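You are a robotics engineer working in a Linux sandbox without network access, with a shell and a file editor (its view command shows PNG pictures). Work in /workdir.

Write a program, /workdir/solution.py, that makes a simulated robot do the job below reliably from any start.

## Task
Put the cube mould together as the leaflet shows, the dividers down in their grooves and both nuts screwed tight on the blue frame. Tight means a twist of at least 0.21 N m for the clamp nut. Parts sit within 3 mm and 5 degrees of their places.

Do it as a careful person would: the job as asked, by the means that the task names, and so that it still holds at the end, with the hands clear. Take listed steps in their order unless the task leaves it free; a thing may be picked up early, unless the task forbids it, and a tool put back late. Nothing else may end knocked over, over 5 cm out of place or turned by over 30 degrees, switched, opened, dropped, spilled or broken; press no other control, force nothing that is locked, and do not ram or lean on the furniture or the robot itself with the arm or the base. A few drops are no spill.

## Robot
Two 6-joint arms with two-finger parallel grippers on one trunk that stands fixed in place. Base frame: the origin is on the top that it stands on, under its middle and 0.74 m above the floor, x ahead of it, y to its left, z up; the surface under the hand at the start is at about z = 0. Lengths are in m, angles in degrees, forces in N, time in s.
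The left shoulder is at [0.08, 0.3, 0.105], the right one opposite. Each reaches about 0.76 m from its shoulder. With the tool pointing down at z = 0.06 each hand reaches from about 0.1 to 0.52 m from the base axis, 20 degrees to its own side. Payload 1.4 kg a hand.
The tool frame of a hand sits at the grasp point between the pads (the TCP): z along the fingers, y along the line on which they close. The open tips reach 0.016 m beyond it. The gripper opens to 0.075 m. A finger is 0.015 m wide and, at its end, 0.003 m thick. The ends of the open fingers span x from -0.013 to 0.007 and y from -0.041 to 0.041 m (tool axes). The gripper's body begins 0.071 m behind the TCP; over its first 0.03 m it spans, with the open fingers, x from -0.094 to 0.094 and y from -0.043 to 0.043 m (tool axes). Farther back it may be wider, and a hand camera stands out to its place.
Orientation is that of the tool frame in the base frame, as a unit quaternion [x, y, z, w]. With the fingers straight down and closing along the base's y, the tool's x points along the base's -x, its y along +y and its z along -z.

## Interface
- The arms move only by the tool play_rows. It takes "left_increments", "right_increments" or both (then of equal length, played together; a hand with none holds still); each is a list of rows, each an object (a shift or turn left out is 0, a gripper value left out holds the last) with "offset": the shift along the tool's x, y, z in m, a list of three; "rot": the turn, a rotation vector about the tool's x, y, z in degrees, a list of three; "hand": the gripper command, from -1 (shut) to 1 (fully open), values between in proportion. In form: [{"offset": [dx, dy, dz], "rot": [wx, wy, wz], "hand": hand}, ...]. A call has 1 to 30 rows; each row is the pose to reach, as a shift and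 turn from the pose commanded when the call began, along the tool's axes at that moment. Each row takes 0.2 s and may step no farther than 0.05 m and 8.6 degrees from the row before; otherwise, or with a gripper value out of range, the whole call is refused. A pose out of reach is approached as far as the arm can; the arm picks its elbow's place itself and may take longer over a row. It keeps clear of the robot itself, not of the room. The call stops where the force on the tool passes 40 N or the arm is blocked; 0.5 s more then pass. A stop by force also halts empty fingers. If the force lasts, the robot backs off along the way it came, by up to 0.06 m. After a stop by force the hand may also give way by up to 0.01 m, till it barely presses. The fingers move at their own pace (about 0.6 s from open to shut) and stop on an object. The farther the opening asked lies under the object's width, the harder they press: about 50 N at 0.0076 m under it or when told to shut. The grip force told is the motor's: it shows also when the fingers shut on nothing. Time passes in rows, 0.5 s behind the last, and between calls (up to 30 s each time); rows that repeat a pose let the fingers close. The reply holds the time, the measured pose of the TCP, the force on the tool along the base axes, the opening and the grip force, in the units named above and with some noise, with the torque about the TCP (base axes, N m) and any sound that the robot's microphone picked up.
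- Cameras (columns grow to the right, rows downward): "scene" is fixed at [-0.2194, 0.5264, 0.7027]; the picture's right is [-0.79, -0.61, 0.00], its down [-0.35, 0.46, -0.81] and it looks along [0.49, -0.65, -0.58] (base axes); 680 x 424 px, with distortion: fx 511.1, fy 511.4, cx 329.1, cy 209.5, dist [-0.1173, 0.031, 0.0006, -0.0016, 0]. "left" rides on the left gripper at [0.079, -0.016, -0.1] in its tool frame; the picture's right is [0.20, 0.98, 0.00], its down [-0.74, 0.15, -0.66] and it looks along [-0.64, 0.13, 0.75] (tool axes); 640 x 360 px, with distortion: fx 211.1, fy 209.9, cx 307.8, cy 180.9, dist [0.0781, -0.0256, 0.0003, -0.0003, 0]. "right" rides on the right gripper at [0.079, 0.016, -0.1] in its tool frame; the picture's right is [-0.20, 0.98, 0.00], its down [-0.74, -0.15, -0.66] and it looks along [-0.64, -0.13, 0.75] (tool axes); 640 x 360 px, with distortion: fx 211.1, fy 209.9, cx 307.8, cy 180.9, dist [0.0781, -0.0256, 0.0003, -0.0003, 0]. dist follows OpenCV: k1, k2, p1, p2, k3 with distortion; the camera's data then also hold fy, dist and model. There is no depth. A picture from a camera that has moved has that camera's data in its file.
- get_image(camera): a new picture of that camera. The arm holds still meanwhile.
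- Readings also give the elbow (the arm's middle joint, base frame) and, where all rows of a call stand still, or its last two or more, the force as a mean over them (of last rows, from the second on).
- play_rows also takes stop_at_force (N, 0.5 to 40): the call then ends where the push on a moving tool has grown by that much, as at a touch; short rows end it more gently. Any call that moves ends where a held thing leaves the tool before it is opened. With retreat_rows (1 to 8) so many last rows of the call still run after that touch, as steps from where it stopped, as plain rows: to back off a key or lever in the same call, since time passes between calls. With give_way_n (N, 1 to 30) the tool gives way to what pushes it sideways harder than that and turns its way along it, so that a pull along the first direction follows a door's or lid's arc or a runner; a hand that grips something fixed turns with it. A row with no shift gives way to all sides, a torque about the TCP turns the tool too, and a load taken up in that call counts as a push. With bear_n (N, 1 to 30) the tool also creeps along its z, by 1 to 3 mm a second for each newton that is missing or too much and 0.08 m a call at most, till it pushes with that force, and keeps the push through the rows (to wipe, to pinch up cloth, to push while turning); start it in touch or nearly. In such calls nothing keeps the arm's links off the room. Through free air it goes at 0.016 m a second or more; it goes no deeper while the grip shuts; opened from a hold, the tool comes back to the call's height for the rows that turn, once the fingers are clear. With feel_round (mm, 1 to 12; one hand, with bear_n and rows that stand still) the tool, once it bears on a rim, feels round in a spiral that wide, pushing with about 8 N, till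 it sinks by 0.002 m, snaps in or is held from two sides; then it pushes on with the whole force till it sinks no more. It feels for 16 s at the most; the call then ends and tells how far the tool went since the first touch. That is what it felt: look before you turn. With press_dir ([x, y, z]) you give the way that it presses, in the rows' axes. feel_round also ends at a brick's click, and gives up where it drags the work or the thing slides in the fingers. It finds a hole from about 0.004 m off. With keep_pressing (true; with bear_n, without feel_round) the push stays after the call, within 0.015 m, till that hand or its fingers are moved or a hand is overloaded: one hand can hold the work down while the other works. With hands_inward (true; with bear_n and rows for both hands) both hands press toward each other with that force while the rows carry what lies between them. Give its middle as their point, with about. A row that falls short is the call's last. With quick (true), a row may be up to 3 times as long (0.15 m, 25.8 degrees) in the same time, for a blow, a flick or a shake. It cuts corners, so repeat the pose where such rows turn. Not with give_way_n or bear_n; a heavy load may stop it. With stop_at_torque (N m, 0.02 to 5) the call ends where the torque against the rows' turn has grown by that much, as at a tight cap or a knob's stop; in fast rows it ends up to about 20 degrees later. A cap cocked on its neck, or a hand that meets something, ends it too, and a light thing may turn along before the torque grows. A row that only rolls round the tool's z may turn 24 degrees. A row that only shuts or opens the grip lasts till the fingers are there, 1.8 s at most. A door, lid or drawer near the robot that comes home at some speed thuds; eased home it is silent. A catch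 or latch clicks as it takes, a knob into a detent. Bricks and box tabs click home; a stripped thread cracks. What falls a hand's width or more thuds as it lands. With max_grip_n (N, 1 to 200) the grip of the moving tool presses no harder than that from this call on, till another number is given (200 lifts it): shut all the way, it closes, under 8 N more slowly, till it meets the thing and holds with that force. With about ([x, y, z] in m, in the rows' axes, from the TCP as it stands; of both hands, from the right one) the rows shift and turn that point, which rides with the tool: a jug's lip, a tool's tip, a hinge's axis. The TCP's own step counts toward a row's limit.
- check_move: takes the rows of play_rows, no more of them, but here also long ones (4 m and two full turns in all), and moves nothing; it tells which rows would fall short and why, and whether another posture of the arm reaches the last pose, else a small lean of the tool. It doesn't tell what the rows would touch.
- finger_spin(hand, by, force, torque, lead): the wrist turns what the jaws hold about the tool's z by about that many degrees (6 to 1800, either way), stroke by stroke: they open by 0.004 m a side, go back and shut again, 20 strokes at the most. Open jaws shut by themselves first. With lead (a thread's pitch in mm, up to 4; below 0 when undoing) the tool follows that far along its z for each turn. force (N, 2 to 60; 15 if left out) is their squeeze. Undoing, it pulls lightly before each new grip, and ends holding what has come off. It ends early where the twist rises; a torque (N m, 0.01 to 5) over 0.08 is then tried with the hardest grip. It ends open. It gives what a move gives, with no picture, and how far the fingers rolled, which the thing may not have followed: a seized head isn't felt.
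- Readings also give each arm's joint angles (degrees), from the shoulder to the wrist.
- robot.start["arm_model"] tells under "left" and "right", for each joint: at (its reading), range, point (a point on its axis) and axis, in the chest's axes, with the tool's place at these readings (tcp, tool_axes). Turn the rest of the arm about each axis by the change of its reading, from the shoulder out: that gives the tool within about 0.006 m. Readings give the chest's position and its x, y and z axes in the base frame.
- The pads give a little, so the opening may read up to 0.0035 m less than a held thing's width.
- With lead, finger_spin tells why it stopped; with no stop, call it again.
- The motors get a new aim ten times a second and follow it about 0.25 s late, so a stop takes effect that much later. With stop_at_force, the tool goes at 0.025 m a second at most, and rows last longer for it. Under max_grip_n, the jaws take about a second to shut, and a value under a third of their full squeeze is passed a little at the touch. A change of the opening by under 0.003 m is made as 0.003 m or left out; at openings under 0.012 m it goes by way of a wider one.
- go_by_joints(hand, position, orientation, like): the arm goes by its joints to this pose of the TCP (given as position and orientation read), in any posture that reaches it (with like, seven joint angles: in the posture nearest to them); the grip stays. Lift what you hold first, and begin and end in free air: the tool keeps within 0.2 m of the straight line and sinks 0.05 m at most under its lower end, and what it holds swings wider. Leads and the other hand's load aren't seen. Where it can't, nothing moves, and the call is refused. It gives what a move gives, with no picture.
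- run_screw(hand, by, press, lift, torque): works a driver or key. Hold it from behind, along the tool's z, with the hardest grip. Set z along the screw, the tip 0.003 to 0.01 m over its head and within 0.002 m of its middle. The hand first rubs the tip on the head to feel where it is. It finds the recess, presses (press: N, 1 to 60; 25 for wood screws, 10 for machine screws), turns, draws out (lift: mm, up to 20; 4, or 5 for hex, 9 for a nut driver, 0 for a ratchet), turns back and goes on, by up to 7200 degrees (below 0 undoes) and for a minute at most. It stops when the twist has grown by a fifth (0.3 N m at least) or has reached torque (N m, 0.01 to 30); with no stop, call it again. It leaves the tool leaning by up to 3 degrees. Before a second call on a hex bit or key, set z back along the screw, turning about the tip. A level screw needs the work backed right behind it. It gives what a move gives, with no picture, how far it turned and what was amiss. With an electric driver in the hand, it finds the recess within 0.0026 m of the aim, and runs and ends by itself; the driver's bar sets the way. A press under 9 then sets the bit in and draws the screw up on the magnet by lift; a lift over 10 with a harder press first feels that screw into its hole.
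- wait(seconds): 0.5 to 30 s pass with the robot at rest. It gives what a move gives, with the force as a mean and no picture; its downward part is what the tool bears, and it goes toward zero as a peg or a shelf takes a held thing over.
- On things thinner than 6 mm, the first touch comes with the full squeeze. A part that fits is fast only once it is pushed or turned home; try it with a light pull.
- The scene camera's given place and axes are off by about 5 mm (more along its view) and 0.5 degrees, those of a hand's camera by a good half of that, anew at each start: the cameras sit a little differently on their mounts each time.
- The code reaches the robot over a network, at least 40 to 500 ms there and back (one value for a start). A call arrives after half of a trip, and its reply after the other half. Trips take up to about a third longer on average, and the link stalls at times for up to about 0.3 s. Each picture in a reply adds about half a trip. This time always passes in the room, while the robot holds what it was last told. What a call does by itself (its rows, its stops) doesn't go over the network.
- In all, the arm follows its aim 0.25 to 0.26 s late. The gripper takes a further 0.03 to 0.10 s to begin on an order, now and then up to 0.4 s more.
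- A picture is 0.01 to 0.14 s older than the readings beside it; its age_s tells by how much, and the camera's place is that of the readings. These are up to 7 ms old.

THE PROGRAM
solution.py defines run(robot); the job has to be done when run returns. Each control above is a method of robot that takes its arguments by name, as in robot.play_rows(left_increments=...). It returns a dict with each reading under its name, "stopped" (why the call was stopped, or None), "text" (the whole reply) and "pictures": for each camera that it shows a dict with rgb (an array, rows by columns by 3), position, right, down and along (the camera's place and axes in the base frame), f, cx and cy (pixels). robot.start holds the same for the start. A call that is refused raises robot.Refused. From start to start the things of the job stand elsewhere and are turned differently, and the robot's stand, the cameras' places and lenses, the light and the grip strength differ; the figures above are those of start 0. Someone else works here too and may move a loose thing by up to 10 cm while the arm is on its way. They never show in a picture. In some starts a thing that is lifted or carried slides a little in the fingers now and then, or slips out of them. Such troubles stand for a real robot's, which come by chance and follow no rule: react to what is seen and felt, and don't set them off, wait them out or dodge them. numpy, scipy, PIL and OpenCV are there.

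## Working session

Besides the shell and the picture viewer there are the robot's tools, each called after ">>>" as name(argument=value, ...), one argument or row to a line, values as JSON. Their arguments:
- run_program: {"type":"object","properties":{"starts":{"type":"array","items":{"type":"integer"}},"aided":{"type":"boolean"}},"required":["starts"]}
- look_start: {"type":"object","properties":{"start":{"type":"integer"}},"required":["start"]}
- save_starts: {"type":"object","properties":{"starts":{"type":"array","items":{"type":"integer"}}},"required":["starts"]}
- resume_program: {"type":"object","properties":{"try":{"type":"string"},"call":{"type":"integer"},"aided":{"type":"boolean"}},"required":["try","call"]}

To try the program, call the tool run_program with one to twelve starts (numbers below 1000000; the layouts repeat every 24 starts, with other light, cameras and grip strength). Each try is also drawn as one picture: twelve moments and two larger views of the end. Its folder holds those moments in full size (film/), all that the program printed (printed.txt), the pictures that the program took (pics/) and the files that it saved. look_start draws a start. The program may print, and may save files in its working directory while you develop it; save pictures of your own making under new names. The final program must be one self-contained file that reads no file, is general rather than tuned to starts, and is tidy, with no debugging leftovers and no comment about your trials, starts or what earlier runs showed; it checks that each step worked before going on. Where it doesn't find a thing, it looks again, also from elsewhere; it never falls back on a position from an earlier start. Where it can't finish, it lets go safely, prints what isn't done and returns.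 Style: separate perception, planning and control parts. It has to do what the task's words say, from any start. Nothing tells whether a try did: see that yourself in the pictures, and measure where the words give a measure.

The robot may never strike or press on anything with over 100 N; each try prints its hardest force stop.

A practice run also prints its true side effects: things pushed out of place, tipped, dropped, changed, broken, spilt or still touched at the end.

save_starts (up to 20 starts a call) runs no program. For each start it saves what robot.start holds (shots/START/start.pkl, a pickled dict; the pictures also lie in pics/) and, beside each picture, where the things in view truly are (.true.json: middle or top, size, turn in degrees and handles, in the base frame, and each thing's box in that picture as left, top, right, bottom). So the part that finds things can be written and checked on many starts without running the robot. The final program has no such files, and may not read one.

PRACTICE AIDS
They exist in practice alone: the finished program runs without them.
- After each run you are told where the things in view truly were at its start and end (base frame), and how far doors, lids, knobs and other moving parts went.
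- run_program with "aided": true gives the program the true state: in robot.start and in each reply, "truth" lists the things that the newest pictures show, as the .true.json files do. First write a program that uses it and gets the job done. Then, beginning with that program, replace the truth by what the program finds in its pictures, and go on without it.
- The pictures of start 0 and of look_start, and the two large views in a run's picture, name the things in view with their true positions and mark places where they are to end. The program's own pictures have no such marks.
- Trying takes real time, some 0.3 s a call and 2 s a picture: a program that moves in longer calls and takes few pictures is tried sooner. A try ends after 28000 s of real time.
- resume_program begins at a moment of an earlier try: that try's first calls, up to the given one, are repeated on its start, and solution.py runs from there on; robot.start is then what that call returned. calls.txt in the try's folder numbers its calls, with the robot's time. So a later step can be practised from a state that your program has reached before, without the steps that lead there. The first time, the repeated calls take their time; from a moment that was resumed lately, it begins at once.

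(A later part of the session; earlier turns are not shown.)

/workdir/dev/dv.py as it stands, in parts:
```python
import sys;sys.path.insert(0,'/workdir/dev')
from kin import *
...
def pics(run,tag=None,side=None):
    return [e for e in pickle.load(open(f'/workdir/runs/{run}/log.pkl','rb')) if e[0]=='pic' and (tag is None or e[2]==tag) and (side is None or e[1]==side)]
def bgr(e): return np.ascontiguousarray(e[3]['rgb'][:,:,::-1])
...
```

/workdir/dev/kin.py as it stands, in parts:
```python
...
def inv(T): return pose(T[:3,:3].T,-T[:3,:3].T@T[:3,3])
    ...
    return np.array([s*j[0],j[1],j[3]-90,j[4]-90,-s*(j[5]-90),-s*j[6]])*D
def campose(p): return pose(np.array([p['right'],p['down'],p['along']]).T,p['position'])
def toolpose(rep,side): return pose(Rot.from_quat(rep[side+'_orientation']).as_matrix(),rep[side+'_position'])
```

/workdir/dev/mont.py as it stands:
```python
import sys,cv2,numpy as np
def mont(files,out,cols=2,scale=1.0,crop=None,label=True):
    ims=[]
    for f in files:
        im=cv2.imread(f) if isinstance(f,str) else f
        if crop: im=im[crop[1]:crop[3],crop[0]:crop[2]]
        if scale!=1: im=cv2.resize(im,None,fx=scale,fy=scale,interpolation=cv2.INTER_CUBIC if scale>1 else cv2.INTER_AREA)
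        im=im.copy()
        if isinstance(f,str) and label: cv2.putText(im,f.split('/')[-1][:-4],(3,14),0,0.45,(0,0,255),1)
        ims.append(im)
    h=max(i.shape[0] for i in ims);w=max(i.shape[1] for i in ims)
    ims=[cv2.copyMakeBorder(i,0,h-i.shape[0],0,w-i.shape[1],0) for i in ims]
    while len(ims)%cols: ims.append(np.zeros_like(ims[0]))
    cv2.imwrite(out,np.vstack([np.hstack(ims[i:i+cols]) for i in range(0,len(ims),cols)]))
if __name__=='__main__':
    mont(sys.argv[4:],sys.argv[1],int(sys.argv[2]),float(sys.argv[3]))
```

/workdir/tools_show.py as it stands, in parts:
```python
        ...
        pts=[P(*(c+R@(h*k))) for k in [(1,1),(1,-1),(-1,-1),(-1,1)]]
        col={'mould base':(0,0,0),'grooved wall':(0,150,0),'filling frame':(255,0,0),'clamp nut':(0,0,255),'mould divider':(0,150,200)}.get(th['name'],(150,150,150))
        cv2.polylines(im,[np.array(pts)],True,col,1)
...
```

View /workdir/pics/m.png

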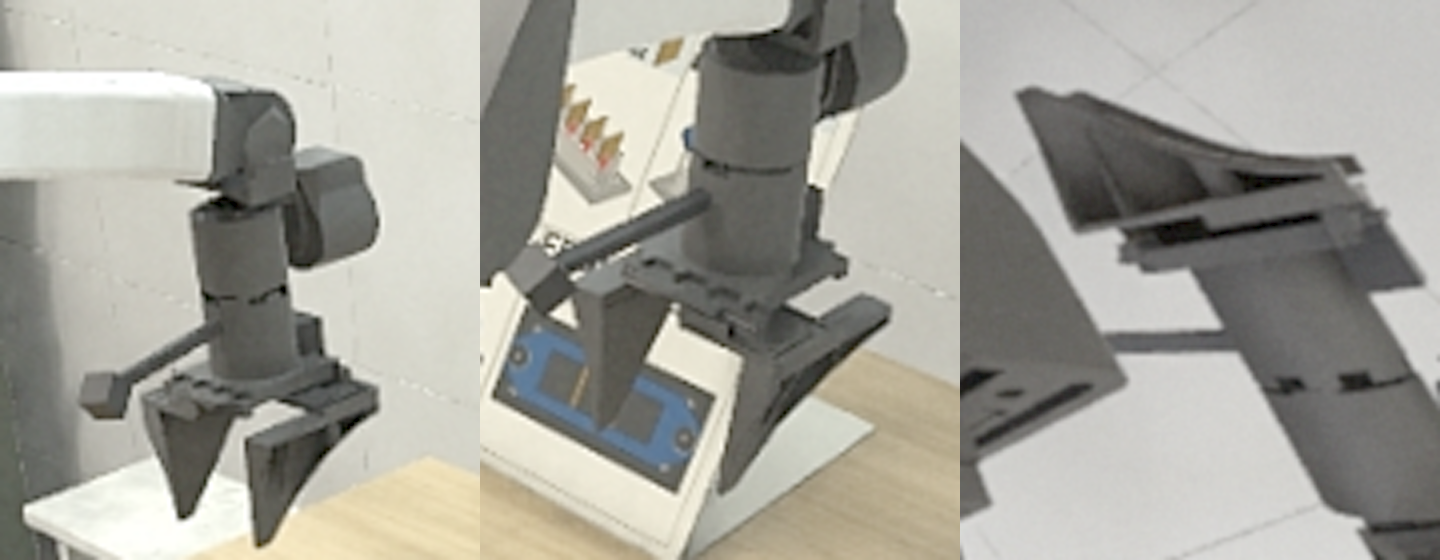

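```bash
mkdir -p /workdir/src; cd /workdir; df -h . | tail -1; cat > src/a_geometry.py <<'E'
"""Assembles the cube mould: two walls, four dividers, the filling frame and two clamp nuts.

The file has five parts: geometry, models (arm and things), perception, planning and control.
All lengths are in metres and all angles in radians. Poses are 4 x 4 matrices.
"""
import itertools
from functools import cached_property

import cv2
import numpy as np
from scipy.spatial import ConvexHull
from scipy.spatial.transform import Rotation

# ======================================================================================
# Geometry
# ======================================================================================

MM = 0.001
DEG = np.pi / 180
X, Y, Z = np.eye(3)
DOWN = np.diag([-1.0, 1.0, -1.0])


def turn(vector):
    """Rotation matrix of a rotation vector."""
    return cv2.Rodrigues(np.asarray(vector, float))[0]


def turn_of(matrix):
    """Rotation vector of a rotation matrix."""
    return cv2.Rodrigues(np.ascontiguousarray(matrix[:3, :3]))[0].ravel()


def pose(rotation=None, position=(0.0, 0.0, 0.0)):
    result = np.eye(4)
    if rotation is not None:
        result[:3, :3] = rotation
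    result[:3, 3] = position
    return result


def flat_pose(x, y, yaw, z=0.0):
    return pose(turn(Z * yaw), (x, y, z))


def inverse(frame):
    return pose(frame[:3, :3].T, -frame[:3, :3].T @ frame[:3, 3])


def apply(frame, points):
    return np.asarray(points) @ frame[:3, :3].T + frame[:3, 3]


def shifted(frame, shift):
    return pose(frame[:3, :3], frame[:3, 3] + shift)


def raised(frame, height):
    return shifted(frame, Z * height)


def nudge(error, pivot=(0.0, 0.0, 0.0)):
    """The motion that turns by error[3:] about the pivot and shifts by error[:3]."""
    rotation = turn(error[3:6])
    return pose(rotation, error[:3] + pivot - rotation @ pivot)


def blend(start, end, share):
    """The pose that lies the given share of the straight way from start to end."""
    rotation = turn(share * turn_of(end[:3, :3] @ start[:3, :3].T)) @ start[:3, :3]
    return pose(rotation, start[:3, 3] + share * (end[:3, 3] - start[:3, 3]))


def separation(first, second):
    """Distance and angle between two poses."""
    return (np.linalg.norm(first[:3, 3] - second[:3, 3]),
            np.linalg.norm(turn_of(first[:3, :3].T @ second[:3, :3])))


def yaw_of(frame):
    return np.arctan2(frame[1, 0], frame[0, 0])


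def tilt_of(frame):
    return np.arccos(np.clip(abs(frame[2, 2]), 0, 1))


def wrap(angle, period=2 * np.pi):
    return (angle + period / 2) % period - period / 2


def unit(vectors):
    return vectors / np.maximum(np.linalg.norm(vectors, axis=-1, keepdims=True), 1e-12)


def twists(axes, origin):
    """Twists (6 x 6) of shifts along and turns about three axes through a point."""
    result = np.zeros((6, 6))
    result[:3, :3] = result[3:, 3:] = axes
    result[:3, 3:] = np.cross(origin, axes.T).T
    return result


def rectangle(length, width, x=0.0, y=0.0):
    return np.array([(-1, -1), (1, -1), (1, 1), (-1, 1)]) * (length / 2, width / 2) + (x, y)


def circle(radius, x=0.0, y=0.0, corners=16):
    angles = np.arange(corners) * 2 * np.pi / corners
    return np.c_[np.cos(angles), np.sin(angles)] * radius * (1 + 3.3 / corners ** 2) + (x, y)


def prism(outline, bottom, top):
    return np.array([(x, y, z) for x, y in outline for z in (bottom, top)])


class Solids:
    """A set of convex bodies, each kept as its bounding planes."""

    def __init__(self, bodies):
        self.bodies = [np.asarray(body, float) for body in bodies]
        planes = [np.unique(ConvexHull(body).equations.round(7), axis=0) for body in self.bodies]
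        most = max(len(faces) for faces in planes)
        self.planes = np.array([np.resize(faces, (most, 4)) for faces in planes])
        self.corners = np.vstack(self.bodies)
        self.low, self.high = self.corners.min(0), self.corners.max(0)
        self.centre = (self.low + self.high) / 2
        self.radius = np.linalg.norm(self.high - self.centre)

    def distance(self, points):
        """A lower bound of each point's distance from the bodies, negative inside."""
        return (self.planes[..., :3] @ points.T + self.planes[..., 3:]).max(1).min(0)

    def hide(self, points, eye, margin):
        """Which points the bodies, grown by the margin, hide from the eye."""
        start = self.planes[..., :3] @ points.T + self.planes[..., 3:] - margin
        end = (self.planes[..., :3] @ eye + self.planes[..., 3])[..., None] - margin
        slope = end - start
        crossing = -start / np.where(np.abs(slope) < 1e-12, 1e-12, slope)
        enter = np.where(slope < 0, crossing, 0).max(1).clip(0, None)
        leave = np.where(slope >= 0, crossing, 1).min(1).clip(None, 1)
        return (enter < leave).any(0)


E
cat > src/b_models.py <<'E'
# ======================================================================================
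# Models: the arm
# ======================================================================================

SIDES = ("left", "right")
FOOT = {"left": np.array([0.06, 0.3, 0.0]), "right": np.array([0.06, -0.3, 0.0])}
JOINT_AXES = (Z, Y, Y, Y, X, Z)
JOINT_STEPS = np.array([(0, 0, 0), (0.02, 0, 0.105), (0, 0, 0.264), (0.245, 0, 0.06), (0, 0, -0.074), (0, 0, 0)])
JOINT_LOW = np.array([-148, -88, -88, -178, -88, -118]) * DEG
JOINT_HIGH = np.array([148, 118, 85, -2, 88, 118]) * DEG
WRIST_TO_TOOL = pose(DOWN, (-0.044, 0.0, -0.1663))
FULL_GAP = 0.075
TIP = 0.016


def camera_mount(sign):
    axes = [[0.2025 * sign, -0.7384, -0.6432], [0.9793, 0.1526 * sign, 0.1332 * sign], [0.0, -0.6569, 0.754]]
    return pose(Rotation.from_matrix(axes).as_matrix(), (0.0787, -0.0166 * sign, -0.0998))


MOUNT = {"left": camera_mount(1), "right": camera_mount(-1)}


def arm_frames(side, joints):
    """The frames of the six joints and, last, of the tool."""
    frames = [pose(None, FOOT[side])]
    for axis, step, angle in zip(JOINT_AXES, JOINT_STEPS, joints):
        frames.append(frames[-1] @ pose(turn(axis * angle), step))
    return frames[1:] + [frames[-1] @ WRIST_TO_TOOL]


def arm_joints(side, tool):
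    """The elbow-up joint angles that give this tool pose, or None if it is too far."""
    wrist = tool @ inverse(WRIST_TO_TOOL)
    x, y, z = wrist[:3, 3] - FOOT[side]
    swing = np.arctan2(y, x)
    axes = turn(-Z * swing) @ wrist[:3, :3]
    pitch = np.arctan2(axes[0, 2], axes[2, 2])
    out = np.hypot(x, y) - JOINT_STEPS[1, 0] - JOINT_STEPS[4, 2] * np.sin(pitch)
    up = z - JOINT_STEPS[1, 2] - JOINT_STEPS[4, 2] * np.cos(pitch)
    upper, fore = np.linalg.norm(JOINT_STEPS[2:4], axis=1)
    cosine = (out ** 2 + up ** 2 - upper ** 2 - fore ** 2) / (2 * upper * fore)
    if abs(cosine) > 1:
        return None
    bend = np.arccos(cosine)
    shoulder = np.arctan2(out, up) - np.arctan2(fore * np.sin(bend), upper + fore * cosine)
    elbow = bend - np.arctan2(JOINT_STEPS[3, 0], JOINT_STEPS[3, 2])
    return np.array([swing, shoulder, elbow, pitch - shoulder - elbow,
                     np.arcsin(np.clip(-axes[1, 2], -1, 1)), np.arctan2(axes[1, 0], axes[1, 1])])


def joint_room(joints):
    """How far the joints are from the nearest end of their range."""
    return -np.pi if joints is None else min((joints - JOINT_LOW).min(), (JOINT_HIGH - joints).min())


def finger_slices(*slices):
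    """Corners of a finger from its cross sections: height, rear edge and thickness in mm."""
    return np.array([(x, y, z) for z, rear, thick in slices for x in (rear, 7) for y in (0, thick)]) * MM


FINGER = Solids([finger_slices((16, -5, 2.5), (0, -19, 6), (-11, -25, 9)),
                 finger_slices((-11, -25, 9), (-48, -52, 25.5)),
                 finger_slices((-48, -52, 25.5), (-70, -94, 25.5))])
PALM = Solids([prism(rectangle(0.102, 0.096, -0.043), -0.1, -0.064)])


def finger_poses(gap):
    """Where the two fingers are in the tool frame; the second one is a mirror image."""
    return [pose(np.diag([1.0, sign, 1.0]), (0, sign * gap / 2, 0)) for sign in (1, -1)]


# ======================================================================================
# Models: the things
# ======================================================================================

# Mixes of red, green and blue, each counted against the table's wood, in which a thing stands out.
TINTS = {"dark": (-0.75, -0.45, 0.2), "steel": (-0.9, -0.3, 1.2), "blue": (-0.8, 0.0, 0.6),
         "brass": (0.9, 0.5, -1.4), "light": (0.7, 0.5, 0.0), "black": (-0.35, -0.4, -0.3)}
TINT_NAMES = list(TINTS)
OUTLINE, CREASE = 0, 1


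def rim(outline, height, facing, tint, mode=OUTLINE, step=3 * MM):
    """Samples along the rim of a level face that faces up (1) or down (-1).

    A row holds the point, the rim's direction, the normals of the face and of the flank, the tint and
    the mode. An OUTLINE counts only where it borders the background, a CREASE wherever the face shows.
    """
    rows = []
    for start, end in zip(outline, np.roll(outline, -1, axis=0)):
        along = unit(end - start)
        count = max(1, round(np.linalg.norm(end - start) / step))
        for share in (np.arange(count) + 0.5) / count:
            rows.append([*(start + share * (end - start)), height, *along, 0, 0, 0, facing,
                         along[1], -along[0], 0, TINT_NAMES.index(tint), mode])
    return np.array(rows)


def uprights(outline, bottom, top, tint, step=3 * MM):
    """Samples along the upright edges of a prism, in the form of rim()."""
    along = unit(np.roll(outline, -1, axis=0) - outline)
    normals = np.c_[along[:, 1], -along[:, 0], np.zeros(len(along))]
    return np.array([[*corner, z, *Z, *before, *after, TINT_NAMES.index(tint), OUTLINE]
                     for corner, before, after in zip(outline, np.roll(normals, 1, axis=0), normals)
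                     for z in np.arange(bottom + step / 2, top, step)])


def silhouette(outline, bottom, top, tint, step=3 * MM):
    return np.vstack([rim(outline, top, 1, tint, step=step), rim(outline, bottom, -1, tint, step=step),
                      uprights(outline, bottom, top, tint, step)])


class Shape:
    """What is known of a kind of thing: its convex bodies and the edges that show in pictures."""

    def __init__(self, name, bodies, edges):
        self.name = name
        self.solids = Solids(bodies)
        self.edges = np.vstack(edges)


PLATE, WALL_HEIGHT, FRAME_HEIGHT, NUT_HEIGHT = 0.010, 0.050, 0.012, 0.016
STUD_X, STUD_TOP, STUD_RADIUS = 0.120, 0.094, 0.004
PIN_X, PIN_Y, PIN_TOP = 0.106, 0.033, 0.026
WALL_WIDTH, WALL_END, LUG_END, LUG_HEIGHT = 0.016, 0.093, 0.115, 0.008
GROOVES, GROOVE_WIDTH, GROOVE_DEPTH = (-0.084, -0.028, 0.028, 0.084), 0.007, 0.004
DIVIDER_THICK, DIVIDER_WIDTH = 0.006, 0.057
SLOTS, SLOT_FLOOR = (-0.066, -0.022, 0.022, 0.066), 0.010
WINDOW_LENGTH, WINDOW_WIDTH, FRAME_WIDTH = 0.162, 0.050, 0.082
NUT_RADIUS = 0.0143


def base_shape():
    plate = rectangle(0.274, 0.116)
    studs = [prism(circle(STUD_RADIUS, x, corners=8), PLATE, STUD_TOP) for x in (-STUD_X, STUD_X)]
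    pins = [prism(rectangle(0.006, 0.006, x, y), PLATE, PIN_TOP) for x in (-PIN_X, PIN_X) for y in (-PIN_Y, PIN_Y)]
    return Shape("base", [prism(plate, 0, PLATE)] + studs + pins, [silhouette(plate, 0, PLATE, "dark", 4 * MM)])


def wall_shape():
    """The grooves are on the wall's +y side."""
    half, floor = WALL_WIDTH / 2, WALL_WIDTH / 2 - GROOVE_DEPTH
    top = [(-WALL_END, -half), (WALL_END, -half), (WALL_END, half)]
    for x in GROOVES[::-1]:
        right, left = x + GROOVE_WIDTH / 2, x - GROOVE_WIDTH / 2
        top += [(right, half), (right, floor), (left, floor), (left, half)]
    top = np.array(top + [(-WALL_END, half)])
    lugs = rectangle(2 * LUG_END, WALL_WIDTH)
    lug_rim = rim(lugs, LUG_HEIGHT, 1, "steel", CREASE)
    holes = [rim(circle(0.0035, x, corners=8)[::-1], LUG_HEIGHT, 1, "steel", CREASE) for x in (-PIN_X, PIN_X)]
    return Shape("wall", [prism(rectangle(2 * WALL_END, WALL_WIDTH), 0, WALL_HEIGHT), prism(lugs, 0, LUG_HEIGHT)],
                 [rim(top, WALL_HEIGHT, 1, "steel", CREASE, 2 * MM), lug_rim[np.abs(lug_rim[:, 0]) > WALL_END]] + holes)


def divider_shape():
    outline = rectangle(DIVIDER_THICK, DIVIDER_WIDTH)
    return Shape("divider", [prism(outline, 0, WALL_HEIGHT)], [silhouette(outline, 0, WALL_HEIGHT, "brass", 2 * MM)])


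def frame_shape(tip_width=0.030, shoulder=0.100):
    end = np.array([(shoulder, -FRAME_WIDTH / 2), (0.136, -tip_width / 2), (0.136, tip_width / 2),
                    (shoulder, FRAME_WIDTH / 2)])
    end_body = np.vstack([end, [(WINDOW_LENGTH / 2, y) for y in (FRAME_WIDTH / 2, -FRAME_WIDTH / 2)]])
    rails = [rectangle(WINDOW_LENGTH + 0.002, (FRAME_WIDTH - WINDOW_WIDTH) / 2, 0, sign * (FRAME_WIDTH + WINDOW_WIDTH) / 4)
             for sign in (1, -1)]
    window = rectangle(WINDOW_LENGTH, WINDOW_WIDTH)[::-1]
    return Shape("frame", [prism(outline, 0, FRAME_HEIGHT) for outline in rails + [end_body, -end_body]],
                 [silhouette(np.vstack([end, -end]), 0, FRAME_HEIGHT, "blue"), silhouette(window, 0, FRAME_HEIGHT, "blue")])


def nut_shape():
    return Shape("nut", [prism(circle(NUT_RADIUS, corners=12), 0, NUT_HEIGHT)],
                 [silhouette(circle(NUT_RADIUS, corners=36), 0, NUT_HEIGHT, "black")])


def holder_shape():
    plate = rectangle(0.180, 0.076)
    ribs = [prism(rectangle(0.018, 0.066, x), SLOT_FLOOR, 0.022) for x in SLOTS]
    return Shape("holder", [prism(plate, 0, SLOT_FLOOR)] + ribs, [silhouette(plate, 0, SLOT_FLOOR, "dark", 4 * MM)])


BASE, WALL, DIVIDER, FRAME, NUT, HOLDER = (base_shape(), wall_shape(), divider_shape(), frame_shape(), nut_shape(),
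                                           holder_shape())


E
cat > src/c_perception.py <<'E'
# ======================================================================================
# Perception: pictures
# ======================================================================================

def wood_colour(rgb):
    """The colour of the lit table top in a picture, or None if too little of it shows."""
    pixels = rgb[::4, ::4].reshape(-1, 3).astype(float) + 1
    green, blue = pixels[:, 1] / pixels[:, 0], pixels[:, 2] / pixels[:, 0]
    warm = (green > 0.68) & (green < 0.97) & (blue > 0.38) & (blue < 0.8) & (blue < 0.86 * green) & (pixels[:, 0] > 60)
    if warm.mean() < 0.04:
        return None
    pixels = pixels[warm]
    return np.median(pixels[pixels[:, 0] >= np.percentile(pixels[:, 0], 40)], axis=0)


class View:
    """One picture with its lens; the colours are counted against the wood of the table."""

    def __init__(self, camera, picture, wood, gap):
        self.camera, self.gap = camera, gap
        self.told = pose(np.array([picture["right"], picture["down"], picture["along"]]).T, picture["position"])
        self.told[:3, :3] = Rotation.from_matrix(self.told[:3, :3]).as_matrix()
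        self.focal = np.array([picture["f"], picture.get("fy", picture["f"])])
        self.centre = np.array([picture["cx"], picture["cy"]])
        self.lens = np.array(picture.get("dist", np.zeros(5)), float)
        self.colours = (picture["rgb"] / wood).astype(np.float32)
        self.size = np.array(self.colours.shape[1::-1])
        self.widest = 1.15 * np.sum((self.size / 2 / self.focal) ** 2)
        self.tints = {}

    def tint(self, name):
        if name not in self.tints:
            self.tints[name] = cv2.GaussianBlur(self.colours @ np.float32(TINTS[name]), (0, 0), 0.6)
        return self.tints[name]

    def project(self, points):
        """Pixels of points given in the camera's frame; far outside the picture if they are not in view."""
        depth = np.maximum(points[:, 2], 1e-3)
        x, y = points[:, 0] / depth, points[:, 1] / depth
        square = x * x + y * y
        capped = np.minimum(square, self.widest)
        k1, k2, p1, p2, k3 = self.lens
        gain = 1 + capped * (k1 + capped * (k2 + capped * k3))
        x, y = (x * gain + 2 * p1 * x * y + p2 * (capped + 2 * x * x),
                y * gain + 2 * p2 * x * y + p1 * (capped + 2 * y * y))
        pixels = np.c_[x, y] * self.focal + self.centre
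        pixels[(points[:, 2] < 0.01) | (square > self.widest)] = -1e4
        return pixels

    def contains(self, pixels, border=3):
        return ((pixels > border) & (pixels < self.size - 1 - border)).all(1)

    def find_edges(self, tint, pixels, normals, reach):
        """Where within reach along each normal the tint falls off most steeply, and by how much."""
        steps = np.arange(-reach.max() - 1, reach.max() + 1.25, 0.5)
        line = pixels[:, None] + normals[:, None] * steps[:, None]
        across = normals[:, None, ::-1] * (0.8, -0.8)
        profile = sum(cv2.remap(self.tint(tint), (line + side * across).astype(np.float32), None, cv2.INTER_CUBIC,
                                borderMode=cv2.BORDER_REPLICATE) for side in (-1, 0, 1)) / 3
        fall = profile[:, :-2] - profile[:, 2:]
        before, here, after, steps = fall[:, :-2], fall[:, 1:-1], fall[:, 2:], steps[2:-2]
        nearness = 1 - 0.6 * (steps / reach[:, None]) ** 2
        merit = np.where((here >= before) & (here >= after) & (nearness >= 0.4), here * nearness, 0)
        best = np.arange(len(pixels)), merit.argmax(1)
        bend = np.minimum(before[best] - 2 * here[best] + after[best], -1e-6)
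        offsets = steps[best[1]] + np.clip(0.25 * (before[best] - after[best]) / bend, -0.5, 0.5)
        return offsets, np.where(merit[best] > 0, here[best], 0)


# ======================================================================================
# Perception: the estimate of the arms' errors and of the things' poses
# ======================================================================================

def spread(shift, angle):
    """Standard deviations of a pose from millimetres and degrees, each one number or three."""
    return np.r_[np.broadcast_to(shift, 3) * MM, np.broadcast_to(angle, 3) * DEG]


def resting(shift, angle):
    return spread((shift, shift, 0.15), (0.05, 0.05, angle))


ARM_ERRORS = {"foot": spread(5, (1, 1, 0.5)), "zero": np.array([1.5, 1.5, 1.5, 3, 3, 3]) * DEG,
              "play": np.array([0.2, 0.15, 0.15, 0.25, 0.25, 0.25]) * DEG, "mount": spread(2.5, 0.35)}
EDGE_NOISE = 0.3
EDGE_STRENGTH = 0.035


class Thing:
    """A thing whose pose is kept relative to what carries it: the table (None), a hand or another thing."""

    def __init__(self, shape):
        self.shape = shape
        self.parent, self.local, self.pivot = None, np.eye(4), np.zeros(3)


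class Match:
    """The edges of one thing as found in one picture."""

    def __init__(self, thing, edges, normals, found, strength):
        self.thing, self.edges, self.normals, self.found, self.strength = thing, edges, normals, found, strength
        self.misses = np.full(len(edges), np.inf)

    @property
    def agreeing(self):
        return (np.abs(self.misses) < 0.8) & (self.strength > EDGE_STRENGTH)

    @property
    def share(self):
        return self.agreeing.mean() if len(self.edges) else 0.0


class World:
    """A Kalman filter over named blocks of errors: of the arms, the cameras and the things."""

    def __init__(self):
        self.slots, self.error, self.covariance = {}, np.zeros(0), np.zeros((0, 0))
        self.things, self.joints, self.gaps, self.wood = [], {}, {}, {}
        self.reset("scene", spread((5, 5, 9), 0.5))
        for side, (name, sigma) in itertools.product(SIDES, ARM_ERRORS.items()):
            self.reset((side, name), sigma)
        for camera in SIDES + ("scene",):
            self.reset((camera, "fringe"), np.full(len(TINTS), 0.25))

    def reset(self, block, sigma):
        if block not in self.slots:
            self.slots[block] = np.arange(len(sigma)) + len(self.error)
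            self.error = np.pad(self.error, (0, len(sigma)))
            self.covariance = np.pad(self.covariance, (0, len(sigma)))
        self.fade(block, 0.0, sigma)

    def fade(self, block, keep, sigma):
        """Keeps that share of what is known of a block and adds new uncertainty."""
        slots = self.slots[block]
        self.error[slots] *= keep
        self.covariance[slots] *= np.reshape(keep, (-1, 1))
        self.covariance[:, slots] *= keep
        self.covariance[slots, slots] += sigma ** 2

    def loosen(self, block, sigma):
        self.fade(block, 1.0, sigma)

    def value(self, block):
        return self.error[self.slots[block]]

    def snapshot(self):
        return (dict(self.slots), self.error.copy(), self.covariance.copy(),
                [(thing, thing.parent, thing.local, thing.pivot) for thing in self.things])

    def restore(self, snapshot):
        self.slots, self.error, self.covariance = dict(snapshot[0]), snapshot[1].copy(), snapshot[2].copy()
        self.things = [thing for thing, *_ in snapshot[3]]
        for thing, *state in snapshot[3]:
            thing.parent, thing.local, thing.pivot = state

    def put(self, thing, parent, local, sigma):
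        """Notes anew where a thing is, relative to its parent."""
        thing.parent, thing.local = parent, local
        thing.pivot = np.zeros(3) if parent in SIDES else apply(local, thing.shape.solids.centre * (1, 1, 0))
        self.reset(thing, sigma)
        if thing not in self.things:
            self.things.append(thing)
        return thing

    def forget(self, thing):
        if thing in self.things:
            self.things.remove(thing)

    def note_joints(self, side, joints):
        """The play of a joint is forgotten as the joint moves on."""
        travel = np.abs(joints - self.joints.get(side, joints))
        keep = np.exp(-np.minimum(travel / (4 * DEG), 0.25) - np.linalg.norm(travel) / (40 * DEG))
        self.fade((side, "play"), keep, ARM_ERRORS["play"] * np.sqrt(1 - keep ** 2))
        self.joints[side] = joints

    def view(self, camera, picture):
        wood = wood_colour(picture["rgb"])
        self.wood[camera] = self.wood.get(camera, np.array([180.0, 150.0, 105.0])) if wood is None else wood
        view = View(camera, picture, self.wood[camera], self.gaps.get(camera))
        if camera in SIDES:
            view.joints = arm_joints(camera, view.told @ inverse(MOUNT[camera]))
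            self.note_joints(camera, view.joints)
        return view

    def true_frames(self, side, joints):
        """Where the arm's joints and tool really are when the motors read these angles."""
        foot = nudge(self.value((side, "foot")), FOOT[side])
        angles = joints + self.value((side, "zero")) + self.value((side, "play"))
        return [foot @ frame for frame in arm_frames(side, angles)]

    def joints_for(self, side, tool):
        """The motor angles that really bring the tool to this pose, or None."""
        angles = arm_joints(side, inverse(nudge(self.value((side, "foot")), FOOT[side])) @ tool)
        return None if angles is None else angles - self.value((side, "zero")) - self.value((side, "play"))

    def pose(self, item):
        """The pose of a tool (by its side) or a thing."""
        return self.locate(item)[0]

    def local_pose(self, thing):
        return nudge(self.value(thing), thing.pivot) @ thing.local

    def locate(self, item):
        """The pose of a tool or a thing, and its twist per unit of each error."""
        if item is None:
            return np.eye(4), np.zeros((6, len(self.error)))
        if item in SIDES:
            slope = np.zeros((6, len(self.error)))
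            *frames, tool = self.true_frames(item, self.joints[item])
            axes = np.array([frame[:3, :3] @ axis for frame, axis in zip(frames, JOINT_AXES)])
            screws = np.c_[np.cross([frame[:3, 3] for frame in frames], axes), axes].T
            slope[:, self.slots[item, "zero"]] = slope[:, self.slots[item, "play"]] = screws
            slope[:, self.slots[item, "foot"]] = twists(np.eye(3), FOOT[item])
            return tool, slope
        parent, slope = self.locate(item.parent)
        slope[:, self.slots[item]] = twists(parent[:3, :3], apply(parent, item.pivot + self.value(item)[:3]))
        return parent @ self.local_pose(item), slope

    def locate_camera(self, view):
        if view.camera in SIDES:
            tool, slope = self.locate(view.camera)
            block, told = (view.camera, "mount"), tool @ MOUNT[view.camera]
        else:
            block, told, slope = "scene", view.told, np.zeros((6, len(self.error)))
        camera = told @ nudge(self.value(block))
        slope[:, self.slots[block]] = twists(camera[:3, :3], camera[:3, 3])
        return camera, slope

    def hidden(self, view, eye, points, ignored=()):
        """Which points are hidden from the eye by the camera's own hand or by a known thing."""
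        blockers = [(thing.shape.solids, self.pose(thing), 1.2 * MM) for thing in self.things if thing not in ignored]
        if view.camera in SIDES and view.camera not in ignored:
            tool = eye @ inverse(MOUNT[view.camera] @ nudge(self.value((view.camera, "mount"))))
            blockers += [(PALM, tool, 3 * MM)] + [(FINGER, tool @ finger, 1.8 * MM) for finger in finger_poses(view.gap)]
        hidden = np.zeros(len(points), bool)
        sights = unit(points - eye[:3, 3])
        for solids, frame, margin in blockers:
            towards = apply(frame, solids.centre) - eye[:3, 3]
            near = (np.linalg.norm(np.cross(sights, towards), axis=1) < solids.radius + 2 * margin) & ~hidden
            if near.any():
                local = inverse(frame)
                hidden[near] = solids.hide(apply(local, points[near]), apply(local, eye[:3, 3]), margin)
        return hidden

    def visible_edges(self, view, thing):
        """The edge samples of a thing that should show in the picture, thinned to the picture's grain."""
        camera, frame = self.locate_camera(view)[0], self.pose(thing)
        edges, eye = thing.shape.edges, apply(inverse(frame), camera[:3, 3])
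        sight = unit(eye - edges[:, :3])
        face, flank = (sight * edges[:, 6:9]).sum(1), (sight * edges[:, 9:12]).sum(1)
        edges = edges[np.where(edges[:, 13] == CREASE, face > 0.12, face * flank < 0)]
        pixels = view.project(apply(inverse(camera) @ frame, edges[:, :3]))
        _, first = np.unique((pixels // 2) @ (1, 4096) + edges[:, 12] / 8, return_index=True)
        edges = edges[first[view.contains(pixels[first])]]
        if len(edges):
            edges = edges[~thing.shape.solids.hide(edges[:, :3], eye, -0.4 * MM)]
            edges = edges[~self.hidden(view, camera, apply(frame, edges[:, :3]), (thing, thing.parent)
                                       if thing.shape.name == "fingers" else (thing,))]
        return edges

    def linearise(self, view, thing, edges, normals=None):
        """Expected pixels of edge samples, their outward normals, and how they move with the errors."""
        (camera, camera_slope), (frame, thing_slope) = self.locate_camera(view), self.locate(thing)
        relative = inverse(camera) @ frame
        points = apply(relative, edges[:, :3])
        pixels = view.project(points)
        rates = np.stack([view.project(points + axis * 1e-5) - pixels for axis in np.eye(3)], axis=2) / 1e-5
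        if normals is None:
            def seen(directions):
                return np.einsum("nij,nj->ni", rates, directions @ relative[:3, :3].T)
            normals = unit(seen(edges[:, 3:6]))[:, ::-1] * (1, -1)
            outward = edges[:, 9:12] + edges[:, 6:9] * (edges[:, 13:14] == OUTLINE)
            normals *= np.where((seen(outward) * normals).sum(1) < 0, -1, 1)[:, None]
        pull = np.einsum("ni,nij->nj", normals, rates) @ camera[:3, :3].T
        slope = np.c_[pull, np.cross(apply(frame, edges[:, :3]), pull)] @ (thing_slope - camera_slope)
        fringe = self.slots[view.camera, "fringe"][edges[:, 12].astype(int)]
        slope[np.arange(len(edges)), fringe] = 1
        return pixels + normals * self.error[fringe, None], normals, slope

    def match(self, view, thing, limit):
        edges = self.visible_edges(view, thing)
        pixels, normals, slope = self.linearise(view, thing, edges)
        reach = np.clip(3 * np.sqrt(((slope @ self.covariance) * slope).sum(1)) + 1, 2, limit)
        offsets, strength = np.zeros((2, len(edges)))
        for tint in np.unique(edges[:, 12]).astype(int):
            chosen = edges[:, 12] == tint
            offsets[chosen], strength[chosen] = view.find_edges(TINT_NAMES[tint], pixels[chosen], normals[chosen],
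                                                                reach[chosen])
        return Match(thing, edges, normals, pixels + normals * offsets[:, None], strength)

    def observe(self, view, things, limits=(12, 7, 4, 2.5, 2)):
        """Fits the things' edges to a picture, from coarse to fine, and updates the whole estimate."""
        prior, information = self.error.copy(), np.linalg.inv(self.covariance)
        for limit in limits:
            matches = [self.match(view, thing, limit) for thing in things]
            for tolerance in (limit / 2, limit / 4, max(limit / 8, 0.4)):
                normal, gradient = information.copy(), information @ (prior - self.error)
                for match in matches:
                    pixels, _, slope = self.linearise(view, match.thing, match.edges, match.normals)
                    match.misses = ((match.found - pixels) * match.normals).sum(1)
                    weights = np.clip(match.strength / EDGE_STRENGTH - 0.7, 0, 2) / 2
                    weights *= (1 + (match.misses / tolerance / 1.5) ** 2) ** -2
                    weights /= (1 + weights.sum() / 80) * max(EDGE_NOISE, limit / 10) ** 2
                    normal += slope.T @ (slope * weights[:, None])
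                    gradient += slope.T @ (match.misses * weights)
                self.error = self.error + np.linalg.solve(normal, gradient)
        self.covariance = np.linalg.inv(normal)
        self.covariance = (self.covariance + self.covariance.T) / 2
        return matches


E
cat > dev/build.py <<'E'
import glob,sys
def source(upto=None):
    fs=sorted(glob.glob('/workdir/src/*.py'))
    if upto: fs=[f for f in fs if f.split('/')[-1][0]<=upto]
    return ''.join(open(f).read() for f in fs)
E
cat > dev/S.py <<'E'
import sys,pickle,time,json,glob,os
sys.path.insert(0,'/workdir/dev')
from build import source
open('/tmp/S_src.py','w').write(source())
exec(compile(source(),'/tmp/S_src.py','exec'))
from mont import mont
np.set_printoptions(precision=4,suppress=True,linewidth=170)
def pics(run,tag=None,side=None):
    return [e for e in pickle.load(open(f'/workdir/runs/{run}/log.pkl','rb')) if e[0]=='pic' and (tag is None or e[2]==tag) and (side is None or e[1]==side)]
def lab(im,t):
    im=im.copy();cv2.putText(im,str(t),(3,14),0,0.5,(0,0,255),1);return im
def draw(view,matches,k=2,crop=None,w=None):
    im=(np.clip(view.colours*(190,158,108)/255,0,1)**0.8*255).astype(np.uint8)[:,:,::-1]
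    im=cv2.resize(im,None,fx=k,fy=k,interpolation=cv2.INTER_CUBIC);allp=[]
    for m in matches:
        if not len(m.edges): continue
        px=m.found-m.normals*np.where(np.isfinite(m.misses),m.misses,0)[:,None]
        for p,ok in zip(px,m.agreeing):
            if np.abs(p).max()<2000: cv2.circle(im,(int(((p[0]+.5)*k-.5)*16),int(((p[1]+.5)*k-.5)*16)),10,(0,255,0) if ok else (0,0,255),-1,cv2.LINE_AA,4)
        allp.append(px)
    if crop is not None:
        if len(crop)==2:
            c=np.median(allp[0],0) if allp else view.size/2
            x0=int(np.clip(c[0]-crop[0]/2,0,view.size[0]-crop[0]));y0=int(np.clip(c[1]-crop[1]/2,0,view.size[1]-crop[1]));crop=(x0,y0,x0+crop[0],y0+crop[1])
        im=im[int(crop[1]*k):int(crop[3]*k),int(crop[0]*k):int(crop[2]*k)]
    return im
KINDS={'mould base':'BASE','grooved wall':'WALL','mould divider':'DIVIDER','filling frame':'FRAME','clamp nut':'NUT','divider holder':'HOLDER','leaflet':'LEAFLET'}
def truth_things(w,truth,sig=(1,0.5)):
    out={}
    for t in truth:
        sh=globals().get(KINDS[t['name']])
        if sh is None: continue
        th=w.put(Thing(sh),None,flat_pose(t['centre'][0],t['centre'][1],t['yaw']*DEG,t['foot_top_z'][0]),resting(*sig))
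        out.setdefault(sh.name,[]).append(th)
    return out
E
cat > /tmp/t.py <<'E'
import sys;sys.path.insert(0,'/workdir/dev')
from S import *
w=World();P=pics('005_start7');T=truth_things(w,P[0][4]);print({k:len(v) for k,v in T.items()})
w.gaps={'left':.075,'right':.075}
ims=[]
for i,e in enumerate(P):
    t=time.time();v=w.view(e[1],e[3]);ms=w.observe(v,T['base'],(24,12,7,4,2.5,2))
    if i%4==0:print(i,len(ms[0].edges),'%.2f'%ms[0].share,'%.2f'%np.median(np.abs(ms[0].misses)),(w.value((e[1],'play'))/DEG).round(2),w.wood[e[1]],'%.2fs'%(time.time()-t))
for s in SIDES: print([(w.value((s,k))/sc).round(2) for k,sc in(('foot',spread(1,1)),('zero',DEG),('mount',spread(1,1)),('fringe',1))])
cal=w.snapshot();out=[]
for i,e in enumerate(pics('006_start7')):
    if e[2]=='finger': continue
    ths={'holder':T['holder']+T['divider'],'frame':T['frame'],'frameend':T['frame']}.get(e[2],T['wall'])
    v=w.view(e[1],e[3]);ms=w.observe(v,ths)
    print(i,e[2],[(len(m.edges),round(float(m.share),2)) for m in ms],(w.value((e[1],'play'))/DEG).round(2))
    if i in(0,5,7,8,12,16,21,27,29):ims.append(draw(v,ms,2,(230,0,470,170) if i!=27 else(140,0,380,170)))
mont(ims,'/workdir/pics/m.png',3)
E
python3 /tmp/t.py
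```

```text
/dev/vda        252G  1.7G   80G   3% /
{'base': 1, 'wall': 2, 'divider': 4, 'frame': 1, 'nut': 2, 'holder': 1}
0 143 1.00 0.10 [ 0.01  0.    0.    0.   -0.01 -0.  ] [142. 119.  89.] 0.05s
4 145 0.99 0.14 [-0.08  0.03 -0.02 -0.1  -0.01 -0.13] [141. 118.  89.] 0.04s
8 183 0.92 0.13 [-0.02 -0.03 -0.04 -0.04  0.08  0.05] [146. 121.  91.] 0.04s
12 144 1.00 0.08 [-0.05 -0.04 -0.    0.11 -0.04 -0.09] [158. 136. 109.] 0.04s
16 137 1.00 0.10 [ 0.01  0.01  0.06 -0.    0.08  0.04] [153. 132. 107.] 0.04s
20 147 0.94 0.18 [-0.05  0.06  0.15 -0.14  0.21  0.03] [147. 126. 100.] 0.04s
24 175 0.99 0.07 [-0.01  0.01 -0.    0.01  0.02 -0.03] [162. 139. 104.] 0.04s
28 174 0.99 0.10 [-0.17  0.   -0.01 -0.03  0.04 -0.07] [160. 137. 101.] 0.04s
32 145 1.00 0.08 [-0.06 -0.03 -0.03  0.01  0.04 -0.06] [176. 151. 111.] 0.05s
36 143 1.00 0.07 [-0.13 -0.1  -0.03  0.09 -0.1  -0.04] [168. 144. 107.] 0.05s
40 173 1.00 0.10 [ 0.02 -0.06 -0.04  0.    0.04  0.07] [179. 154. 113.] 0.05s
44 155 1.00 0.09 [ 0.06 -0.04  0.03  0.03  0.02  0.02] [167. 143. 105.] 0.04s
[array([ 4.75, -2.53, -3.91,  0.94, -0.1 , -0.1 ]), array([-0.6 , -0.3 , -0.4 ,  2.3 ,  3.25, -3.78]), array([-2.04,  1.27, -0.06,  0.15, -0.09,  0.12]), array([-0.33,  0.  ,  0.  ,  0.  ,  0.  ,  0.  ])]
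[array([ 6.51,  0.68, -5.31, -0.13, -1.43, -0.  ]), array([ 0.21,  0.93,  0.01,  0.9 , -0.44,  0.  ]), array([-0.14, -1.03, -1.08, -0.53, -0.15, -0.11]), array([-0.19,  0.  ,  0.  ,  0.  ,  0.  ,  0.  ])]
0 holder [(54, 0.93), (2, 1.0), (60, 0.97), (60, 0.98), (58, 0.97)] [-0.15 -0.13 -0.27  0.22  0.3   0.06]
1 holder [(57, 0.93), (0, 0.0), (56, 0.98), (60, 0.8), (53, 0.98)] [ 0.04 -0.07 -0.24  0.28  0.28  0.04]
2 holder [(64, 0.97), (43, 0.79), (54, 0.94), (38, 0.95), (53, 1.0)] [-0.05 -0.11 -0.21  0.14  0.26  0.1 ]
3 holder [(66, 1.0), (17, 0.53), (44, 0.77), (48, 1.0), (52, 0.94)] [ 0.01  0.01 -0.11  0.16  0.1  -0.16]
4 holder [(66, 0.98), (17, 0.88), (45, 0.87), (49, 0.92), (46, 0.93)] [ 0.09  0.02 -0.13  0.18  0.02 -0.33]
5 holder [(56, 0.98), (33, 0.97), (53, 0.91), (56, 0.91), (46, 0.98)] [-0.03  0.01 -0.16  0.42  0.15 -0.12]
6 holder [(83, 0.95), (37, 0.86), (47, 0.77), (48, 0.85), (44, 0.98)] [-0.03 -0.09 -0.16  0.09  0.62  0.12]
7 holder [(45, 0.93), (46, 1.0), (63, 0.81), (62, 0.76), (50, 0.86)] [ 0.27 -0.17 -0.07  0.29 -0.07 -0.18]
8 frame [(298, 0.98)] [ 0.08  0.24  0.31  0.11 -0.32  0.08]
9 frame [(263, 0.91)] [-0.03  0.35  0.18 -0.05 -0.36  0.1 ]
10 frame [(303, 0.88)] [ 0.05  0.45  0.16 -0.4  -0.49  0.04]
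11 frame [(276, 0.73)] [-0.33  0.33  0.14 -0.31 -0.07  0.2 ]
12 frame [(351, 0.97)] [-0.06 -0.   -0.    0.24 -0.04 -0.12]
13 frame [(300, 0.96)] [-0.05  0.01  0.05  0.19  0.13 -0.2 ]
14 frameend [(96, 0.93)] [-0.11 -0.04  0.02  0.31  0.42  0.  ]
15 frameend [(97, 0.89)] [-0.05 -0.06  0.02  0.37  0.44  0.01]
16 frameend [(147, 0.86)] [-0.1  -0.17  0.03  0.54  0.09 -0.16]
17 frameend [(201, 0.95)] [-0.08  0.13 -0.02  0.17  0.28  0.02]
18 wall [(173, 0.79), (182, 0.76)] [ 0.16 -0.09 -0.11 -0.07 -0.13  0.14]
19 wall [(162, 0.83), (160, 0.86)] [-0.05 -0.09 -0.21 -0.14  0.19 -0.03]
20 wall [(178, 0.81), (212, 0.82)] [-0.09 -0.12 -0.17 -0.12  0.2  -0.02]
21 wall [(174, 0.84), (171, 0.77)] [-0.13 -0.17 -0.03 -0.19  0.17 -0.05]
22 wall [(178, 0.84), (196, 0.77)] [-0.14 -0.22 -0.01 -0.16  0.2  -0.02]
23 wall [(183, 0.79), (149, 0.77)] [-0.18 -0.15 -0.04 -0.15 -0.1   0.02]
24 wall [(176, 0.82), (212, 0.77)] [-0.12 -0.24 -0.21 -0.32  0.09 -0.03]
25 wall [(193, 0.82), (147, 0.78)] [ 0.11 -0.08  0.01 -0.26  0.29 -0.23]
26 wall [(204, 0.79), (155, 0.75)] [ 0.07 -0.05 -0.18 -0.29 -0.19 -0.35]
27 wall [(234, 0.77), (65, 0.89)] [-0.19 -0.05 -0.02 -0.38 -0.35 -0.31]
28 wall2 [(93, 0.83), (195, 0.68)] [ 0.24  0.16  0.06  0.12 -0.39  0.09]
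29 wall2 [(96, 0.82), (244, 0.73)] [ 0.09 -0.   -0.12  0.16 -0.5   0.16]
30 wall2 [(0, 0.0), (175, 0.77)] [-0.1  -0.    0.06  0.43 -0.34  0.15]
31 wall2 [(0, 0.0), (158, 0.85)] [-0.08  0.05  0.03  0.15 -0.14  0.06]
32 wall2 [(0, 0.0), (153, 0.83)] [-0.3   0.   -0.16 -0.31 -0.15 -0.15]
33 wall2 [(187, 0.83), (244, 0.75)] [-0.23  0.29  0.05  0.01 -0.37 -0.09]
```

View /workdir/pics/m.png

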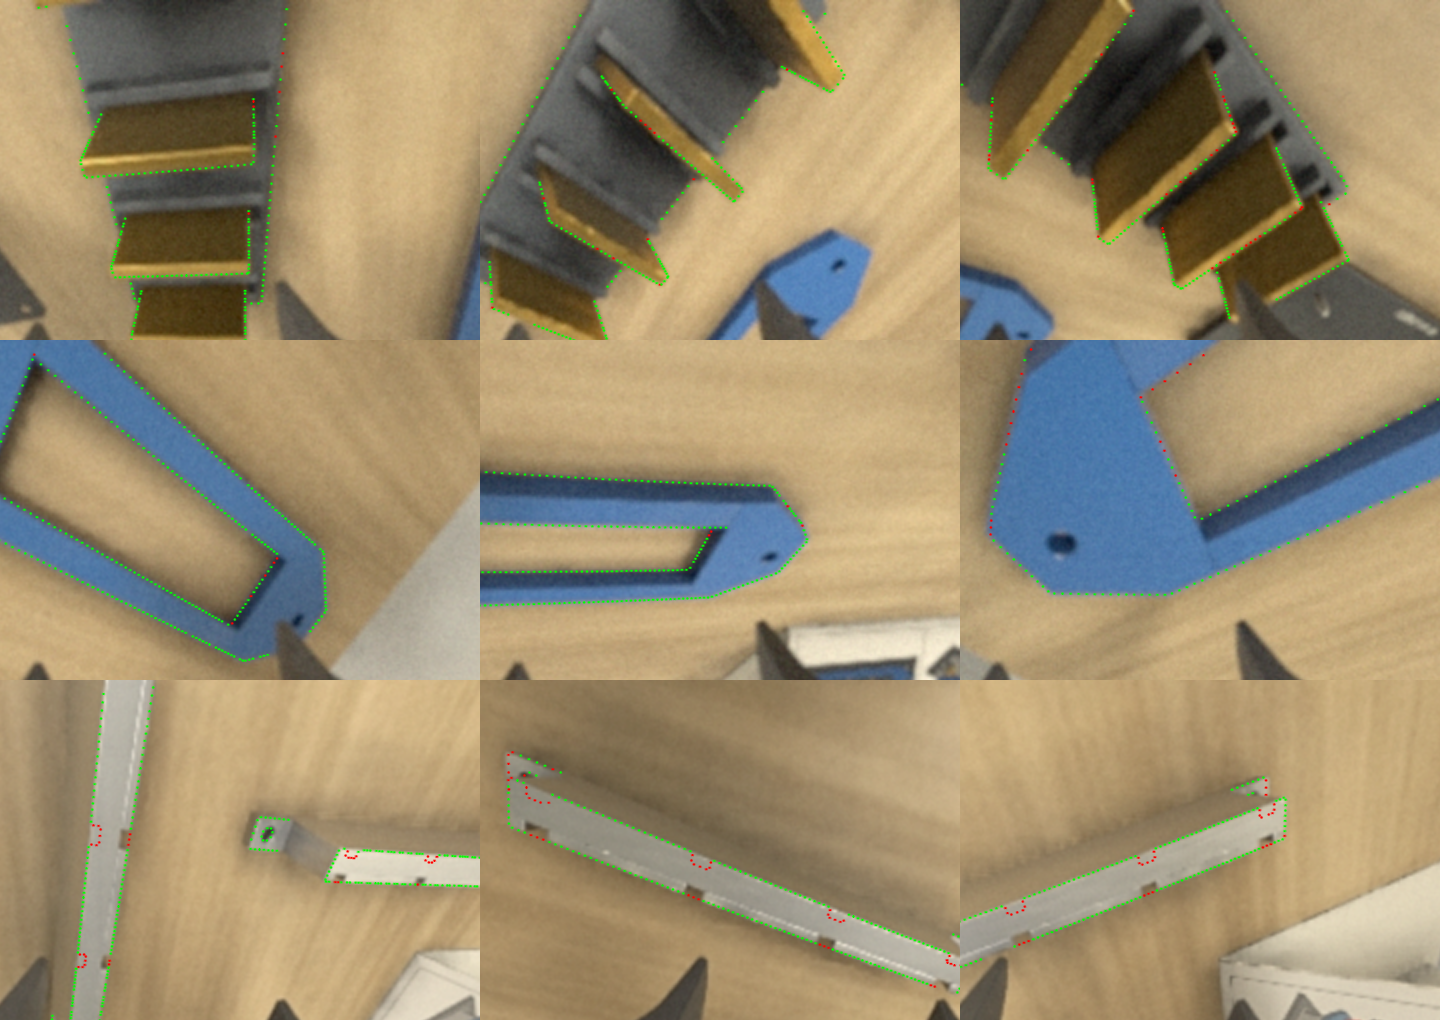

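```bash
cd /workdir; python3 - <<'E'
s=open('src/b_models.py').read()
s=s.replace('''"""The grooves are on the wall's +y side."""''','''"""The grooves are on the wall's -y side."""''').replace("top = np.array(top + [(-WALL_END, half)])","top = -np.array(top + [(-WALL_END, half)])")
open('src/b_models.py','w').write(s)
E
cat > /tmp/t.py <<'E'
import sys;sys.path.insert(0,'/workdir/dev')
from S import *
w=World();P=pics('005_start7');T=truth_things(w,P[0][4])
w.gaps={'left':.075,'right':.075}
rec=[]
def note(v,ths):
    for th in ths: rec.append((th,v,inverse(w.locate_camera(v)[0])@w.pose(th)))
for i,e in enumerate(P):
    v=w.view(e[1],e[3]);ms=w.observe(v,T['base']+(T['nut'] if i not in (0,1,24,25) else []),(24,12,7,4,2.5,2));note(v,T['base']+T['nut'])
for i,e in enumerate(pics('006_start7')):
    if e[2]=='finger': continue
    ths={'holder':T['holder']+T['divider'],'frame':T['frame'],'frameend':T['frame']}.get(e[2],T['wall'])
    v=w.view(e[1],e[3]);ms=w.observe(v,ths);note(v,ths)
def avg(name,z,x0,x1,y0,y1,res,mir=(1,-1),power=4,mirY=(1,),steep=2,side=None):
    Xg,Yg=np.meshgrid(np.arange(x0,x1,res),np.arange(y1,y0,-res));acc=0;W=1e-9
    for th,v,Tc in rec:
        if th.shape.name!=name or (side and v.camera!=side): continue
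        for m in mir:
          for my in mirY:
            Pp=np.c_[Xg.ravel()*m,Yg.ravel()*my,np.full(Xg.size,z)];Pc=apply(Tc,Pp);uv=v.project(Pc).astype(np.float32)
            eye=inverse(Tc)[:3,3];d=np.linalg.norm(Pc,axis=1);c=(eye[2]-z)/d
            ok=v.contains(uv)&(uv[:,1]<138)
            if not ok.any(): continue
            ok[ok]=~th.shape.solids.hide(Pp[ok]+[0,0,.0005],eye,-0.0002)
            wt=(ok*(0.1/d)**power*c**steep).reshape(Xg.shape)[...,None]
            acc=acc+wt*cv2.remap(v.colours,uv[:,0].reshape(Xg.shape),uv[:,1].reshape(Xg.shape),cv2.INTER_CUBIC);W=W+wt
    im=np.ascontiguousarray((np.clip(acc/W*(190,158,108)/255,0,1)**0.7*255).astype(np.uint8)[:,:,::-1])
    for x in np.arange(np.ceil(x0*200)/200,x1,.005):
        for y in np.arange(np.ceil(y0*200)/200,y1,.005): cv2.circle(im,(round((x-x0)/res),round((y1-y)/res)),1,(0,0,255),-1)
        if round(x*1000)%10==0: cv2.putText(im,str(round(x*1000)),(round((x-x0)/res)-10,10),0,0.35,(0,0,255))
    for y in np.arange(np.ceil(y0*100)/100,y1,.01): cv2.putText(im,str(round(y*1000)),(0,round((y1-y)/res)+4),0,0.35,(0,0,255))
    return im
a=avg('wall',.05,.015,.1,-.013,.013,.0001);b=avg('wall',.008,.09,.122,-.013,.013,.0001,steep=4)
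c=avg('frame',.012,.07,.142,-.008,.046,.00015,mirY=(1,-1),steep=4);d=avg('base',.024,.095,.118,.022,.045,.0001,mirY=(1,-1),side='left');e=avg('nut',.016,-.02,.02,-.02,.02,.00015,mir=(1,),steep=6)
from mont import mont
mont([np.hstack([a,b])],'/tmp/a.png',1);mont([c,d,e],'/tmp/b.png',3);mont(['/tmp/a.png','/tmp/b.png'],'/workdir/pics/m.png',1,label=False)
E
python3 /tmp/t.py
```

```text
(no output)
```

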